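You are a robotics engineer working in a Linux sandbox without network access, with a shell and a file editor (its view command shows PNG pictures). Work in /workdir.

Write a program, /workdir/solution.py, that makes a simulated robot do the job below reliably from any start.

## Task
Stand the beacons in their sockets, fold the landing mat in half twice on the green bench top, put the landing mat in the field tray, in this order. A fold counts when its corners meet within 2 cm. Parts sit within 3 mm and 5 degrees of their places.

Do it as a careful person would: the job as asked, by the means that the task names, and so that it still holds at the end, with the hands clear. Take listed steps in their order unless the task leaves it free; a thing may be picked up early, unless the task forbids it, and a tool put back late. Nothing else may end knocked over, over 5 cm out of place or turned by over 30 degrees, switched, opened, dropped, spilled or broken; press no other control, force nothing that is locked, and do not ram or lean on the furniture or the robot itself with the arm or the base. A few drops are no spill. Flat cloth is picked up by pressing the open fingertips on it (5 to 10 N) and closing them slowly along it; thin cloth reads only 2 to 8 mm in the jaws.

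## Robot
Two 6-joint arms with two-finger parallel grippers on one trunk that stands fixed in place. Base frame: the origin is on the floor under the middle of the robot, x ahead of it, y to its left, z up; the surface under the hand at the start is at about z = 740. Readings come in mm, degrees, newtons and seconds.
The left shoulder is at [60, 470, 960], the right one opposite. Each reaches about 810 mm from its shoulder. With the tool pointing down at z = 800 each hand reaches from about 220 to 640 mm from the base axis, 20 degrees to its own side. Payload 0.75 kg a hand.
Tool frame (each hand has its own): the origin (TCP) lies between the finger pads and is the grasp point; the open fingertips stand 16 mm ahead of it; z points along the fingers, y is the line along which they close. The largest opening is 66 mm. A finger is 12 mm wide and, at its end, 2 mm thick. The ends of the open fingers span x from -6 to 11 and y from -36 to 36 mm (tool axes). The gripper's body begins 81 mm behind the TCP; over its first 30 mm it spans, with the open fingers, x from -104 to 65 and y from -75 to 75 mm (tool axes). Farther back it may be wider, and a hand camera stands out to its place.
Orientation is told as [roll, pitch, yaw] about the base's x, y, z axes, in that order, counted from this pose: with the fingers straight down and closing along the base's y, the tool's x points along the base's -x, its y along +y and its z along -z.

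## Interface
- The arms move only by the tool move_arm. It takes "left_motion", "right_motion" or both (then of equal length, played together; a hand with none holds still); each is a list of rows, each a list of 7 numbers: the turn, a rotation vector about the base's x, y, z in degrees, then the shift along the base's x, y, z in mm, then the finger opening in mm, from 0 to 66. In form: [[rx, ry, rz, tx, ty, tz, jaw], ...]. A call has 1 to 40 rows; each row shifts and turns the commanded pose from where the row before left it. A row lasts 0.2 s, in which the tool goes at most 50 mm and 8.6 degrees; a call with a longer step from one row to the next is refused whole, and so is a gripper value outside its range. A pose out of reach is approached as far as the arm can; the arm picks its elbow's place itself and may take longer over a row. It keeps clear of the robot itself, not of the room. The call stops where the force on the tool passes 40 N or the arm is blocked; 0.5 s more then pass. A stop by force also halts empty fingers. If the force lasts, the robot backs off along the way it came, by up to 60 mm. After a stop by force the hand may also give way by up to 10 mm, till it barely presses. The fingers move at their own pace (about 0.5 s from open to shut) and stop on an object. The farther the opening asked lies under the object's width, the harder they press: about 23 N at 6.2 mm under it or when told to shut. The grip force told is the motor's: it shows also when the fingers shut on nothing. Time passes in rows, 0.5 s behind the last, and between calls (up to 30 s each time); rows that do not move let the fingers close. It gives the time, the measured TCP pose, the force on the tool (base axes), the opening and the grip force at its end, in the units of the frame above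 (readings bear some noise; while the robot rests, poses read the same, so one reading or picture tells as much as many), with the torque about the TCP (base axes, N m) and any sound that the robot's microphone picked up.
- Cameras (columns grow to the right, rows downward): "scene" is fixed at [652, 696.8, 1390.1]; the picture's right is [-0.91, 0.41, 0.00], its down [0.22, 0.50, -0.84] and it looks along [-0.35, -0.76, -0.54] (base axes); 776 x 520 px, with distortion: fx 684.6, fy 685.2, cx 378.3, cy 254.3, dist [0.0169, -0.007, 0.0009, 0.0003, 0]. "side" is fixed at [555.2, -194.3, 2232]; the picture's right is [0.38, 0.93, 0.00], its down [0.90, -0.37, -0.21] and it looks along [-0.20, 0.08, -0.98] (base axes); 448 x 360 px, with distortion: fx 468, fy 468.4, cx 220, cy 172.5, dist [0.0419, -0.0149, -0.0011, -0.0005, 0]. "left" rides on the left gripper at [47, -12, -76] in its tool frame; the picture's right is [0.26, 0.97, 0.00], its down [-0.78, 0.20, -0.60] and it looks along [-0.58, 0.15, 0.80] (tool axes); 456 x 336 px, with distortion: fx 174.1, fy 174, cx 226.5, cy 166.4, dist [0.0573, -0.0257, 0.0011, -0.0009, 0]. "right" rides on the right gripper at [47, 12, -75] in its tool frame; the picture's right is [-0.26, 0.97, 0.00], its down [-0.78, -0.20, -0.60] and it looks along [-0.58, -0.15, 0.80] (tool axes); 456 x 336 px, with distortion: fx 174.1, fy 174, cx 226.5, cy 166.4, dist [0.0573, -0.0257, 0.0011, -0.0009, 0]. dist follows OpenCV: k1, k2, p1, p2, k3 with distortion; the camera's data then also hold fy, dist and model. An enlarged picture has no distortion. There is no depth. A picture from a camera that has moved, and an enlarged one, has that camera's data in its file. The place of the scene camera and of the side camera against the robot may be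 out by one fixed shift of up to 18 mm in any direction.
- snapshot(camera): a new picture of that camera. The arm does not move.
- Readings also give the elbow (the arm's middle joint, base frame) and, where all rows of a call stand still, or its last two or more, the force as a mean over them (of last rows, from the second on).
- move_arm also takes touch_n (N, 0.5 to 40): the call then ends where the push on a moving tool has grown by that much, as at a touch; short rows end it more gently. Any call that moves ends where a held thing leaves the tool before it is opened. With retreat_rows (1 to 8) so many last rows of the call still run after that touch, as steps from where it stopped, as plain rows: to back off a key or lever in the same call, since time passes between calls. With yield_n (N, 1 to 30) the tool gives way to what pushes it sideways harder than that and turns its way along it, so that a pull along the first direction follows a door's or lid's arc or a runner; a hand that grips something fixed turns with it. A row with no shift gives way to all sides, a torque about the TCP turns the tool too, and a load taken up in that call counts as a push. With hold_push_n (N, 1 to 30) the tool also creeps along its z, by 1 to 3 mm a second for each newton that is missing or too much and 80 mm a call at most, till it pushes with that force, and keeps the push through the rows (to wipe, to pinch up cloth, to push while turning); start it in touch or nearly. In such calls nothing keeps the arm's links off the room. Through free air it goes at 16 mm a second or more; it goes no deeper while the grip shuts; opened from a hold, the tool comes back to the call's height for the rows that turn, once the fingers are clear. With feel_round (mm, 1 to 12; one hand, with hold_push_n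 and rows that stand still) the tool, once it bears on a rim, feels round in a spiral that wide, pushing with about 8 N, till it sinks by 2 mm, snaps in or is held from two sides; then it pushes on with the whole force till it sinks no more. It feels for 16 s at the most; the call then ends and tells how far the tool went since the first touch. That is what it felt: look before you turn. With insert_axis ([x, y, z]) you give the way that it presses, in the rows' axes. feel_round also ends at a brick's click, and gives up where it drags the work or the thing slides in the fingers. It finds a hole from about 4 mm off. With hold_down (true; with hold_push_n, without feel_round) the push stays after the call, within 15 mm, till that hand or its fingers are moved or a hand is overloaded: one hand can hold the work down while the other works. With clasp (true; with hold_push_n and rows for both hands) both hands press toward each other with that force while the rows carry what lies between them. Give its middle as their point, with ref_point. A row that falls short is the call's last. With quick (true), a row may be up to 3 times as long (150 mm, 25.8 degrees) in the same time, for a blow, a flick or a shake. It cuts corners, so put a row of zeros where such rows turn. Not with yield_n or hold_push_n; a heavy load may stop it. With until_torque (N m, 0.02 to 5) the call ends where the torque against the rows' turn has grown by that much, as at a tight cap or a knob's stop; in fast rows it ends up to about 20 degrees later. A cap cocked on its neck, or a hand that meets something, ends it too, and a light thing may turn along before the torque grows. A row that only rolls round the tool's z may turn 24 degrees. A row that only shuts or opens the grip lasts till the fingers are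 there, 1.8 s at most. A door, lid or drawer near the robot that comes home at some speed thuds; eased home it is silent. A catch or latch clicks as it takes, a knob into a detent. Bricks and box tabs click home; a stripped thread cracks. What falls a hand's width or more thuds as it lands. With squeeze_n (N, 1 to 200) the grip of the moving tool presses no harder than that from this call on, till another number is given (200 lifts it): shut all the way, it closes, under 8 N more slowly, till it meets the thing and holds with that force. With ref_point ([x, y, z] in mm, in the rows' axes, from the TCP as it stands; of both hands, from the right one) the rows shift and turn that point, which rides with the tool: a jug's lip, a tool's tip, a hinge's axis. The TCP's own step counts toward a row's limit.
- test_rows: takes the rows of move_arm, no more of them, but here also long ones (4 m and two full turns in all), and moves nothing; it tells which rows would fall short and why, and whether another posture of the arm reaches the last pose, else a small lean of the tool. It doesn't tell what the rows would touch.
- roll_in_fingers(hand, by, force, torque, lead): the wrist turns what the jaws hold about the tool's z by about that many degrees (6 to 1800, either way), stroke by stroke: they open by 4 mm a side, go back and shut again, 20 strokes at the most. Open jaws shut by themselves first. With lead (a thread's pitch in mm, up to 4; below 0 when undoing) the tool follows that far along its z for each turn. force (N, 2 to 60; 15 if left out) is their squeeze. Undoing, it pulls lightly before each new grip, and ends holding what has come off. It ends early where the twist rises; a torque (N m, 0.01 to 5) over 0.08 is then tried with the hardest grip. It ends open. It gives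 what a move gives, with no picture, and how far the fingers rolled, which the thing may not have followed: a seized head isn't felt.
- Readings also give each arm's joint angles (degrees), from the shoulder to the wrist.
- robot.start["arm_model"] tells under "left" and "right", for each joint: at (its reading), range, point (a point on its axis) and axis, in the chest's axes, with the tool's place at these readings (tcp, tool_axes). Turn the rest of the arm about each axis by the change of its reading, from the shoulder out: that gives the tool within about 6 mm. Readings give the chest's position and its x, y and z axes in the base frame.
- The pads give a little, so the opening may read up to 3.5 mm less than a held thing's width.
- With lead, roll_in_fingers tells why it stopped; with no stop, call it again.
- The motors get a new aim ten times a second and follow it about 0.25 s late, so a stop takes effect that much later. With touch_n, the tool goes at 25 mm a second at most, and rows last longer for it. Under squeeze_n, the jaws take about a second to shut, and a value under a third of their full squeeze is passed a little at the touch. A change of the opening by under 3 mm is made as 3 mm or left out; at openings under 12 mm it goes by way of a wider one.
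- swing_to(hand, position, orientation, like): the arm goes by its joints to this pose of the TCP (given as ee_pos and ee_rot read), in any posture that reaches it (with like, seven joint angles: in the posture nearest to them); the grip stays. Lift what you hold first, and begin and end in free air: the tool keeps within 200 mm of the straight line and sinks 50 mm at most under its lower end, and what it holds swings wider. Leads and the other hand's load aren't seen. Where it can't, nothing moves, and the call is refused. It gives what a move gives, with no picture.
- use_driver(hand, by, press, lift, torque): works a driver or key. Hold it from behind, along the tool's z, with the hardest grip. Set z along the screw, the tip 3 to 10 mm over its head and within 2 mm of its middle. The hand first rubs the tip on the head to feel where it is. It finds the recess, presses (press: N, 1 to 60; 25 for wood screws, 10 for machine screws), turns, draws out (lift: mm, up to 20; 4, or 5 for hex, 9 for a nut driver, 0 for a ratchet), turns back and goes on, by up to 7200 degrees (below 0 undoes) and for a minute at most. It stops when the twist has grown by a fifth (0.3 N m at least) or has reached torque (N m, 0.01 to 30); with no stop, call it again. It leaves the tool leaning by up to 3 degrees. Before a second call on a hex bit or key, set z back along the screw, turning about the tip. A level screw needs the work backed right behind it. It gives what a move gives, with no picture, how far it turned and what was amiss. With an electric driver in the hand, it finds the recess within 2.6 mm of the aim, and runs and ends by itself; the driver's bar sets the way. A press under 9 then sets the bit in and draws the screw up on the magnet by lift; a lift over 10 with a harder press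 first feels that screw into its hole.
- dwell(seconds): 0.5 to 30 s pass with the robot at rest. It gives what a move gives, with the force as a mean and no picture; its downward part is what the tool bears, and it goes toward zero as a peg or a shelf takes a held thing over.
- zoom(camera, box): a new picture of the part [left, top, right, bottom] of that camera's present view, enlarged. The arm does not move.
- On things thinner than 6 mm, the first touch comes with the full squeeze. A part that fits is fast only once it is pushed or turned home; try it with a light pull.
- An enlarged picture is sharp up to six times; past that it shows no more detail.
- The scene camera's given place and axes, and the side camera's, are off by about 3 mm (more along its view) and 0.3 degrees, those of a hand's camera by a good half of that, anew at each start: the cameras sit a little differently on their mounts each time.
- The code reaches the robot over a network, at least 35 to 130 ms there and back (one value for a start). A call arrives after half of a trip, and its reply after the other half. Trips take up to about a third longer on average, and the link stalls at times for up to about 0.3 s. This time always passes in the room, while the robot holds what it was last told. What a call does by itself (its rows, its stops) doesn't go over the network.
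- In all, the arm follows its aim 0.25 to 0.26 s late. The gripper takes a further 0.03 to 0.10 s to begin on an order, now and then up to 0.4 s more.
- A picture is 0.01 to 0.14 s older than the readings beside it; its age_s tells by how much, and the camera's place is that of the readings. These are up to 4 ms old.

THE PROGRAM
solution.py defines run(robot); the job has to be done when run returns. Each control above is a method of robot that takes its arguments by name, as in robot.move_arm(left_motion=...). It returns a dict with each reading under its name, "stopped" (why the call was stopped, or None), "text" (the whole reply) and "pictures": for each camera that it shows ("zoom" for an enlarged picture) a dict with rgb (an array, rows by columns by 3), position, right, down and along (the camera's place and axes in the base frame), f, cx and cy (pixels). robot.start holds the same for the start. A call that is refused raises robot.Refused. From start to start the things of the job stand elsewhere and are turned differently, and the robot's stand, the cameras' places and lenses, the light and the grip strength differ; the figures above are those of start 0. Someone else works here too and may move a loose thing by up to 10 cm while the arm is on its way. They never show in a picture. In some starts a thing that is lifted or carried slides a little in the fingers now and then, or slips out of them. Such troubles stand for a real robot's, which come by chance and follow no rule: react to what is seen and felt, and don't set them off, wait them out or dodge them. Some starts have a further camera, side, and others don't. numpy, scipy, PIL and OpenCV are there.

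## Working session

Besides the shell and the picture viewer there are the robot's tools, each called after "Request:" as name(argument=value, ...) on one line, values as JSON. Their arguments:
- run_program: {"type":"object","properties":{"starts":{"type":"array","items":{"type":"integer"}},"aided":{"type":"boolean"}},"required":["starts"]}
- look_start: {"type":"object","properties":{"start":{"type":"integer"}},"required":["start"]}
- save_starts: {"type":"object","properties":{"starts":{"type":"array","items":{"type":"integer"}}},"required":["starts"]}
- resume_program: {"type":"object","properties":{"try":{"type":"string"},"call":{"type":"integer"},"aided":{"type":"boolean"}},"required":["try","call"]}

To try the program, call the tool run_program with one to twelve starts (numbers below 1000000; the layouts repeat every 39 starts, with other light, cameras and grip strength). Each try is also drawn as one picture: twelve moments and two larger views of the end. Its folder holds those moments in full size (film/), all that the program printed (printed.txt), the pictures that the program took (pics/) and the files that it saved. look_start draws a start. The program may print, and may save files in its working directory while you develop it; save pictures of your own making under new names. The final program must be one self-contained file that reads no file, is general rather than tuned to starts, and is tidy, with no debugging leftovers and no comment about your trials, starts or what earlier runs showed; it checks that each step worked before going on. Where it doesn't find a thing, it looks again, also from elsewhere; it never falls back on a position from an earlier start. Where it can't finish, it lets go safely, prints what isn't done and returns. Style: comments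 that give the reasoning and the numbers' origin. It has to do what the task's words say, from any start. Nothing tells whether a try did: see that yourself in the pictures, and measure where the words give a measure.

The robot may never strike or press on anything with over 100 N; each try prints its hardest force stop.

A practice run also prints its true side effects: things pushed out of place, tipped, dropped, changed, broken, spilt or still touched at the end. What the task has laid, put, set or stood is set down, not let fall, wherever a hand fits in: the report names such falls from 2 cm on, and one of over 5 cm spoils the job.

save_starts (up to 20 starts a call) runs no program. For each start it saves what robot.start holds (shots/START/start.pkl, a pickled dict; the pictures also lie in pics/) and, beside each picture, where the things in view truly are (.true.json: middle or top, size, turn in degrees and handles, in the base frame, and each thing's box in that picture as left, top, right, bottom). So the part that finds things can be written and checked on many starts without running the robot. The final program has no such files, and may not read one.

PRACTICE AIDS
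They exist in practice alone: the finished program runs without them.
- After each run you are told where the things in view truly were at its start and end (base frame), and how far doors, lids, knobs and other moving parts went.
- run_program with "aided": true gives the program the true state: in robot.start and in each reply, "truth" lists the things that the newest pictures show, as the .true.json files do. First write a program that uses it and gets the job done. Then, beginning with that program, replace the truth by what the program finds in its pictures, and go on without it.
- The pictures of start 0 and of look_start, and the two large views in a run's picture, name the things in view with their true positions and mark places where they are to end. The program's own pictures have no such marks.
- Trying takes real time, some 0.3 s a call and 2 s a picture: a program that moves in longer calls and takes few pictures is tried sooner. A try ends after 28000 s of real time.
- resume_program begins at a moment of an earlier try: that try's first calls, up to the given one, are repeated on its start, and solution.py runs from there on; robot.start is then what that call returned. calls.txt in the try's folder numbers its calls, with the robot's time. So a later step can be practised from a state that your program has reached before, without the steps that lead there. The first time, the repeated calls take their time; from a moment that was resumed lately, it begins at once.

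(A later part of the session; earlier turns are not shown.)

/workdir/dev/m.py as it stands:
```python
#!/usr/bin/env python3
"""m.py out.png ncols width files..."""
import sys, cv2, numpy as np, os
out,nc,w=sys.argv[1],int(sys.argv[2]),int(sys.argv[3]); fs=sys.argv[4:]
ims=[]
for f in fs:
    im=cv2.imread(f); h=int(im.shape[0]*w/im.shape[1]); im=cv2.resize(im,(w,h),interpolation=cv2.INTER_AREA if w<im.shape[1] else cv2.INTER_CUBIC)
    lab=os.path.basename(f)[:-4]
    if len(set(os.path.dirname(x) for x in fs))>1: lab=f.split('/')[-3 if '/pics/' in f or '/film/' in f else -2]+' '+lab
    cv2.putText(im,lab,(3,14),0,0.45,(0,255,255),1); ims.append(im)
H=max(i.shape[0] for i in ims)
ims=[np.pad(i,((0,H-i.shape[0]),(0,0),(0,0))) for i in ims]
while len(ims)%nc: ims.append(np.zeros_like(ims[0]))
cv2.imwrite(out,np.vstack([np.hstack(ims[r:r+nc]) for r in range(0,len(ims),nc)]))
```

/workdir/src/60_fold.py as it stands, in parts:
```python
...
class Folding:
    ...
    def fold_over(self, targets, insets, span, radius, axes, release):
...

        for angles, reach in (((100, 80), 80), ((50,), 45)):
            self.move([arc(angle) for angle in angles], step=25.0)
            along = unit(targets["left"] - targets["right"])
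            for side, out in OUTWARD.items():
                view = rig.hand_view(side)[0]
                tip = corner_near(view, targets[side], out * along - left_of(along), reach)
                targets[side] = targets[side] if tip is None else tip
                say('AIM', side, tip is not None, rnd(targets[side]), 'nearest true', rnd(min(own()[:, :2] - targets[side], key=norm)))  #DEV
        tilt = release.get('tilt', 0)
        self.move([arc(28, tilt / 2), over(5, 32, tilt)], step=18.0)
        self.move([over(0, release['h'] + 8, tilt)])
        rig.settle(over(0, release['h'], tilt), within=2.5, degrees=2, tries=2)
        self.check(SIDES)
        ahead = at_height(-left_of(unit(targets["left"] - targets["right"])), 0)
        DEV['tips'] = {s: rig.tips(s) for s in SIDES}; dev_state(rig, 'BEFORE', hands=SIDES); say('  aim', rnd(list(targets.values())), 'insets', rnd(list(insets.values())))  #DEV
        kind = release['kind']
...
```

```bash
cd /workdir && for s in 2 8 1; do awk '/^PINCH/{f=1} f' runs/023_start$s/log.txt | head -5 | cut -c1-330; done; for s in 1 3 6 7 11 14 16 19 24 33; do echo $s $(grep -E "^AIM" runs/023_start$s/log.txt | sed 's/, /,/g; s/AIM //; s/nearest true//; s/left/L/; s/right/R/; s/True//; s/\[[0-9-]*,[0-9-]*\]  / /'); done
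```

```text
PINCH [('left', 1.7, 18.4, 13, [285, 208, 760]), ('right', 1.4, 18.8, 14, [297, -97, 755])]
 126 t=114 l [315.2,205.7,901.8] [0.8,0.1,-81.1] F[0,-1,-5] o1.7 g18 | r [328.5,-93.7,898.4] [-0.0,0.1,99.8] F[0,0,-5] o1.4 g19   
  TEXT 16 rows: left joints allow a turn about the tool's z of: [100.0, -240.0] / right joints allow a turn about the tool's z of: [220.0, -120.0] / stopped in row 14 (left hand): the held thing left the tool; the commanded pose is now the measured one
 127 t=118 l [548.7,258.3,1137.3] [20.3,-9.4,-92.4] F[5,-2,4] o0.0 g6 | r [544.8,-60.4,1134.9] [-37.7,-27.3,100.7] F[-9,-8,-7] o1.4 g19  stopped in row 14 (left hand): the held thing left the tool; the commanded pose is now the measured one 
GAVE UP the mat slipped out of the fingers
PINCH [('left', 1.5, 19.3, 13, [279, 231, 760]), ('right', 1.7, 22.2, 14, [300, -78, 758])]
 156 t=150 l [308.1,226.5,903.5] [0.2,-0.1,-82.0] F[-1,1,-5] o1.5 g20 | r [333.1,-71.5,900.9] [-0.2,0.2,101.7] F[-1,-1,-4] o1.5 g22   
  TEXT 16 rows: left joints allow a turn about the tool's z of: [100.0, -240.0] / right joints allow a turn about the tool's z of: [220.0, -120.0] / stopped in row 13 (left hand): the held thing left the tool; the commanded pose is now the measured one
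 157 t=154 l [537.1,258.7,1133.7] [18.2,-7.5,-91.4] F[-6,3,-6] o0.0 g26 | r [533.4,-60.3,1135.2] [-35.5,-27.3,99.5] F[-1,-1,-1] o1.5 g22  stopped in row 13 (left hand): the held thing left the tool; the commanded pose is now the measured one 
GAVE UP the mat slipped out of the fingers
PINCH [('left', 1.5, 20.7, 13, [317, 208, 761]), ('right', 1.8, 21.1, 12, [354, -97, 759])]
 263 t=249 l [348.6,204.0,902.3] [0.6,0.1,-81.9] F[1,-1,-4] o1.5 g21 | r [386.8,-90.6,902.2] [-1.2,-0.0,105.7] F[0,0,-4] o1.8 g21   
 264 t=253 l [619.2,264.1,1130.4] [34.9,-13.2,-94.6] F[1,-1,3] o1.5 g21 | r [615.9,-67.9,1129.0] [-51.6,-27.6,100.7] F[-12,-9,-6] o1.8 g21   
 265 t=254 l [620.0,264.4,1129.3] [35.0,-13.3,-94.6] F[3,-3,4] o1.5 g21 | r [616.2,-67.9,1129.4] [-51.6,-27.6,100.7] F[-11,-7,-4] o1.8 g21   
  TRUE mat [[637, 275, 1116], [641, -74, 1104], [683, -44, 813], [635, 278, 818]] top 1128.0 open 0.1
1 L [5,5] R [2,1] L [7,1] R [0,-1] L [104,5] R [-23,16] L [95,4] R [-16,9]
3 L [-1,-2] R [0,9] L [0,-4] R [1,6] L False [102,-62] R [-9,2] L False [102,-62] R [-28,18]
6 L False [-83,25] R [5,0] L False [-61,5] R [5,0] L False [98,-50] R [-6,1] L False [100,-50] R [-3,4]
7 L [10,11] R [6,-3] L [7,7] R [4,-5] L False [114,-71] R False [-33,-71] L False [114,-71] R False [-5,-68]
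11 L [-3,-8] R [5,-4] L [1,-8] R [0,-5] L [126,10] R [-2,-4] L [125,12] R [-2,-5]
14 L [-1,1] R [5,-2] L [3,-2] R [2,-4] L False [118,-58] R [4,2] L False [78,-105] R [2,6]
16 L [6,3] R [7,-5] L [6,1] R [4,-5] L False [71,-50] R False [-66,-50] L False [71,-50] R False [-11,-62]
19 L [0,-10] R [5,2] L [3,-8] R [3,0] L [84,21] R [-1,-1] L False [-31,-67] R [0,-5]
24 L [0,-7] R [9,-3] L [2,-5] R [7,-2] L False [131,-65] R [2,0] L False [132,-65] R [-1,5]
33 L [0,-1] R [5,-2] L [2,-2] R [1,-3] L False [89,-67] R [1,-2] L False [88,-65] R [0,0]
```

```bash
cd /workdir
ls runs/023_start3/k*; python3 dev/kv.py 8 230 1 $(for s in 1 7 16 19 3 11 24 14; do ls runs/023_start$s/k*F1c.pkl; done)
```

```text
runs/023_start3/k01_HANG.pkl
runs/023_start3/k02_LAID.pkl
runs/023_start3/k03_BEFORE.pkl
runs/023_start3/k04_F1c.pkl
runs/023_start3/k05_F1c.pkl
runs/023_start3/k06_HELD2.pkl
runs/023_start3/k07_DRAGGED.pkl
runs/023_start3/k08_BEFORE.pkl
runs/023_start3/k09_F2.pkl
runs/023_start3/k10_pressed.pkl
runs/023_start3/k11_end.pkl
```

View /workdir/view/a.png

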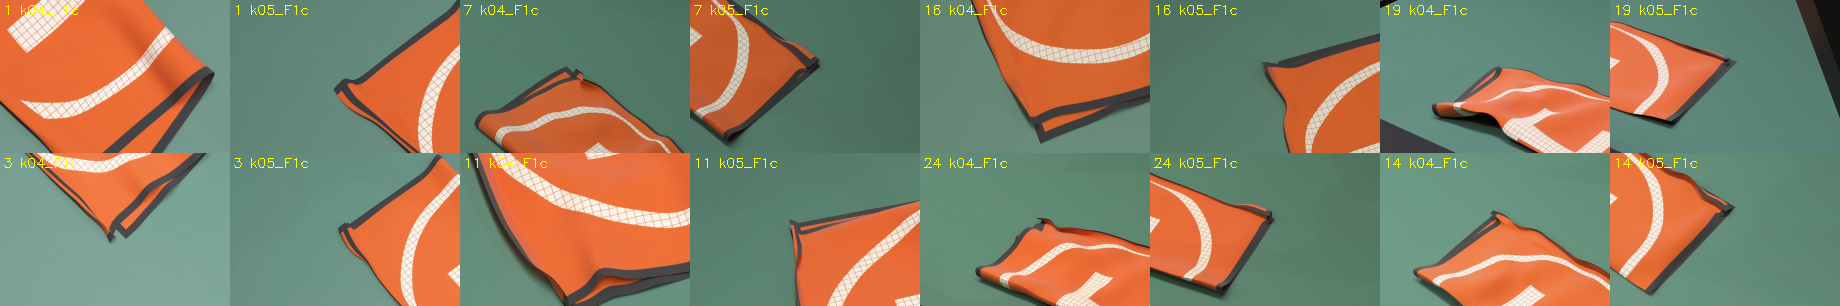

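```bash
cd /workdir && python3 dev/kv.py 6 300 0,1,2 $(for s in 1 3 11 19 24 14; do ls runs/023_start$s/k*HELD2.pkl; done) && cp view/a.png view/b.png && python3 dev/m.py view/a.png 7 260 $(for s in 1 3 7 16; do ls runs/023_start$s/d*corner.png | tail -4; done) $(for s in 1 3 11 19 24 14; do ls runs/023_start$s/d*mat.png | tail -4 | head -0; done)
```

```text
(no output)
```

View /workdir/view/b.png

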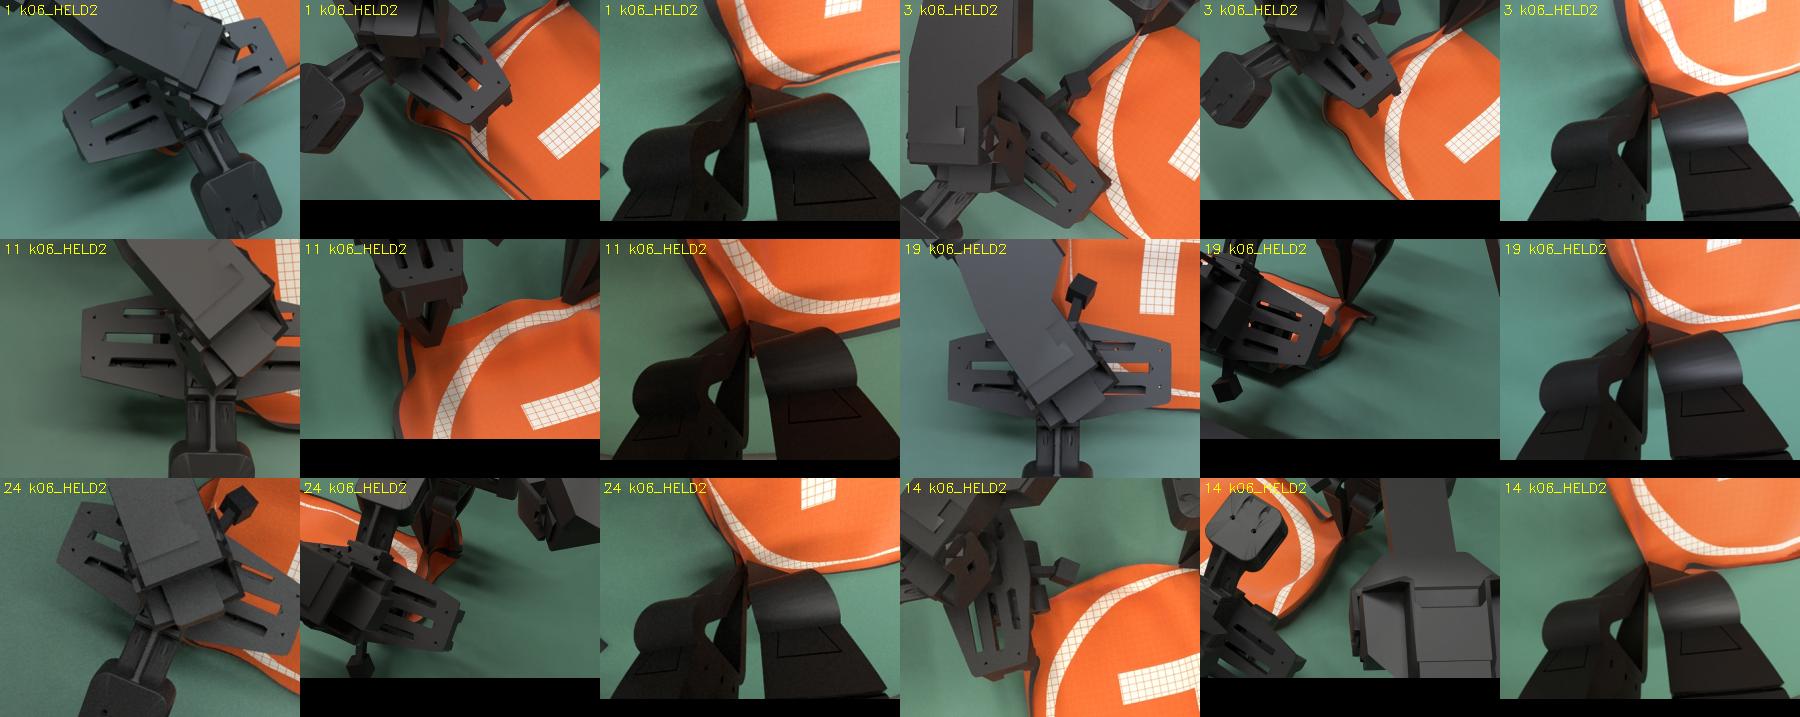

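View /workdir/view/a.png

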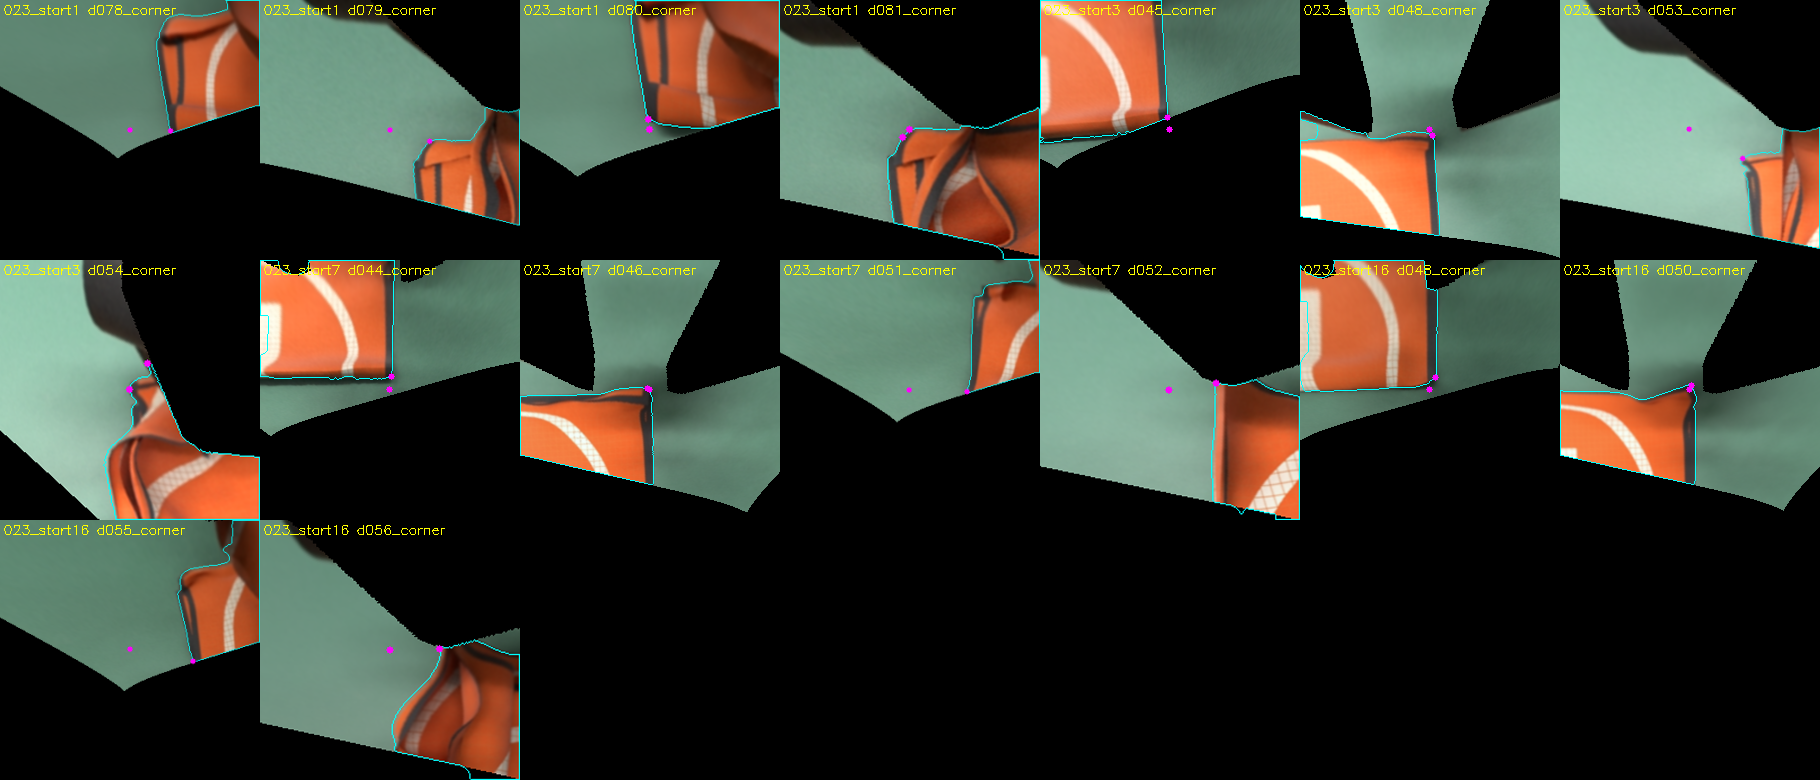

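```bash
cd /workdir && for s in 6 16 33 14; do echo "== $s"; awk '/BEACONS done/{f=1} f' runs/023_start$s/log.txt | grep -m1 -B400 -A9 "^PINCH" | grep -E "TRUE|LEVEL l|hold_push_n  $|PINCH|edge d|corner d" | tail -12 | sed 's/, /,/g; s/| r .*//' | cut -c1-170; done; echo; for s in 1 3 6 7 14 16 11 19 24 33; do echo $s $(grep "LEVEL right" runs/023_start$s/log.txt | sed -n 2p | sed 's/, /,/g'); grep -A1 "LEVEL right" runs/023_start$s/log.txt | grep -v LEVEL | grep "l \[" | sed -n 2p | sed 's/.*| r//'; done
```

```text
== 6
  TRUE mat [[274,301,740],[292,-9,754],[595,170,741],[631,341,741]] top 782.0 open 0.8
  corner d38 [267,303] was [267,303]
  corner d40 [283,-5] was [283,-8]
  edge d42 off -1.1
  edge d44 off -2.1
  LEVEL left z 4.3 off -0.2 [(2.7,22),(2.2,4),(1.4,11),(1.1,-22)]
 163 t=161 l [290.3,291.9,756.7] [1.0,-0.5,-79.3] F[-1,1,6] o0.0 g24 
PINCH [('left',0.0,24.3,15,[290,293,759]),('right',1.6,18.7,14,[301,13,759])]
  TRUE mat [[292,305,748],[317,-5,761],[624,-8,740],[602,343,741]] top 779.0 open 0.9
  corner d46 [281,305] was [266,303]
  TRUE mat [[292,305,748],[317,-5,762],[624,-8,740],[602,343,741]] top 779.0 open 0.9
  edge d48 off -1.7
== 16
  corner d31 [247,292] was [249,292]
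  corner d33 [321,-30] was [325,-37]
  edge d35 off -0.5
  edge d37 off -1.0
  LEVEL left z 3.3 off 1.8 [(3.1,25),(2.2,12),(1.7,1),(1.0,-47),(0.9,-31),(0.9,-11)]
 139 t=124 l [272.5,280.5,756.4] [1.2,-0.7,-77.5] F[-3,3,10] o0.0 g25 
PINCH [('left',0.0,25.4,17,[272,281,760]),('right',1.8,19.7,15,[339,-6,760])]
  TRUE mat [[273,300,749],[352,-18,785],[652,28,740],[576,379,740]] top 785.0 open 0.95
  corner d39 [265,297] was [247,292]
  edge d41 off -5.9
== 33
  TRUE mat [[290,330,740],[252,2,754],[581,129,741],[647,287,740]] top 777.0 open 0.82
  corner d31 [294,325] was [289,323]
  corner d33 [256,4] was [256,-7]
  edge d35 off -1.0
  edge d37 off -1.6
  LEVEL left z 3.5 off 1.7 [(3.0,-6),(2.7,14),(2.0,3),(1.3,10),(0.6,19),(-0.1,-9),(-0.6,-50)]
 139 t=136 l [318.1,310.6,756.2] [-0.6,-0.7,-85.8] F[-2,2,11] o0.0 g18 
PINCH [('left',0.0,18.2,16,[318,310,761]),('right',1.7,22.9,14,[276,19,757])]
  TRUE mat [[312,332,741],[275,4,768],[553,123,741],[621,292,740]] top 776.0 open 0.79
  corner d39 [313,323] was [293,325]
  TRUE mat [[312,332,741],[275,5,768],[554,122,741],[621,292,740]] top 777.0 open 0.79
  edge d41 off -5.2
== 14
  corner d31 [305,235] was [303,234]
  corner d33 [277,-100] was [278,-104]
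  edge d35 off -2.4
  edge d37 off -2.0
  LEVEL left z 2.2 off -0.8 [(2.4,7),(2.0,10),(1.4,7),(1.0,-29)]
 131 t=116 l [324.1,220.8,756.7] [1.1,-0.4,-92.0] F[-2,4,9] o1.6 g17 
PINCH [('left',1.6,17.7,14,[322,221,760]),('right',1.6,18.1,14,[295,-87,759])]
  TRUE mat [[630,268,1116],[639,-67,1115],[680,-62,810],[618,265,800]] top 1141.0 open 0.13
  TRUE mat [[244,276,887],[248,-83,878],[513,-76,740],[505,265,740]] top 893.0 open 0.74
  TRUE mat [[244,277,886],[248,-83,877],[509,-76,740],[501,267,740]] top 893.0 open 0.73

1 LEVEL right z -3.4 off 3.4 [(5.9,5),(5.3,16),(4.6,8),(3.8,9),(3.5,9),(2.7,25),(2.1,10),(1.3,27),(1.0,-28)]
 [463.8,-65.5,756.6] [1.0,2.3,2.6] F[-1,-1,11] o1.8 g21 hold_push_n  
3 LEVEL right z 5.6 off -5.3 [(8.2,36),(7.8,0),(7.1,-12),(6.7,-1),(6.4,21),(5.7,-17),(5.4,17)]
 [464.0,-63.4,754.3] [4.9,6.0,5.6] F[11,7,13] o1.6 g20 hold_push_n  
6 LEVEL right z 2.8 off 2.8 [(5.1,12),(4.7,18),(3.9,10),(3.2,27),(2.6,0),(2.4,-28),(2.4,-1)]
 [426.7,-31.0,756.2] [2.9,6.2,-0.1] F[6,8,10] o2.2 g19 hold_push_n  
7 LEVEL right z -0.1 off 2.3 [(5.4,20),(4.5,18),(3.9,14),(3.3,18),(2.6,8),(2.2,12),(1.5,-9),(1.4,-34)]
 [441.9,-50.2,756.5] [1.5,1.1,1.6] F[-2,-2,11] o1.9 g20 hold_push_n  
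14 LEVEL right z 2.9 off -2.6 [(5.4,19),(4.7,15),(4.4,57),(3.8,5),(3.5,21),(3.3,45),(2.8,8),(2.5,11),(1.4,-22)]
 [467.3,-63.6,756.4] [1.1,7.1,2.3] F[-12,-11,9] o1.9 g18 hold_push_n  
16 LEVEL right z 2.6 off 0.0 [(5.8,9),(4.9,24),(4.3,19),(3.8,11),(2.9,17),(2.4,16),(1.7,-16),(1.0,-22)]
 [456.0,-49.6,756.2] [1.6,-0.2,0.9] F[-1,1,10] o1.9 g20 hold_push_n  
11 LEVEL right z 1.6 off 3.9 [(6.1,5),(5.5,9),(4.8,4),(4.0,5),(3.3,9),(2.5,5),(2.2,16),(1.6,4),(0.9,11),(0.2,8),(-0.4,-5),(-1.3,-41)]
 [474.1,-39.6,755.7] [-1.4,0.7,4.8] F[10,11,12] o1.7 g19 hold_push_n  
19 LEVEL right z 1.6 off 0.4 [(5.1,10),(4.4,15),(3.8,52),(3.2,4),(2.7,9),(2.3,-1),(2.0,7),(1.3,-59)]
 [467.3,-61.9,756.1] [1.3,7.2,6.4] F[4,5,11] o1.8 g23 hold_push_n  
24 LEVEL right z 2.1 off 1.4 [(5.9,18),(5.4,13),(4.8,12),(4.0,10),(3.4,6),(2.6,7),(2.0,8),(1.6,36),(0.9,-32),(0.9,-4),(0.9,-9)]
 [447.7,-48.7,756.0] [0.8,6.4,4.5] F[3,3,11] o1.8 g20 hold_push_n  
33 LEVEL right z 2.8 off 3.0 [(5.8,10),(5.1,19),(4.0,11),(3.7,16),(3.0,16),(2.0,1),(1.9,7),(1.2,-29)]
 [423.8,-47.8,756.2] [1.8,2.8,4.0] F[2,5,11] o1.9 g23 hold_push_n  
```

```bash
cd /workdir && python3 dev/kv.py 2 776 1 runs/023_start11/k04_F1c.pkl runs/023_start1/k04_F1c.pkl runs/023_start1/k09_F2.pkl runs/023_start14/k09_F2.pkl; grep -n "hold_push" dev/e[1-8].py | grep -i "for " | cut -c1-220 | head
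```

```text
dev/e2.py:13:            b.rows('close',left=[Z(op)]*4+[Z(op*(1-(i+1)/10)) for i in range(10)]+[Z(0)]*2,hold_push_n=10)
dev/e4.py:12:        b.rows('close',left=[Z(op)]*2+[Z(o) for o in np.linspace(op,op/2,7)[1:]],hold_push_n=push); b.snap(h); b.mat()
dev/e4.py:13:        b.rows('close',left=[Z(op/2)]*2+[Z(o) for o in np.linspace(op/2,12,4)[1:]]+[Z(0)]*3,hold_push_n=push); b.snap(h); b.mat()
dev/e5.py:11:    rig.play({s: [(Z, Z, o) for o in list(np.arange(opening, 11, -4.0)) + [0]] for s in sides}, hold_push_n=push, insert_axis=[0, 0, -1])
```

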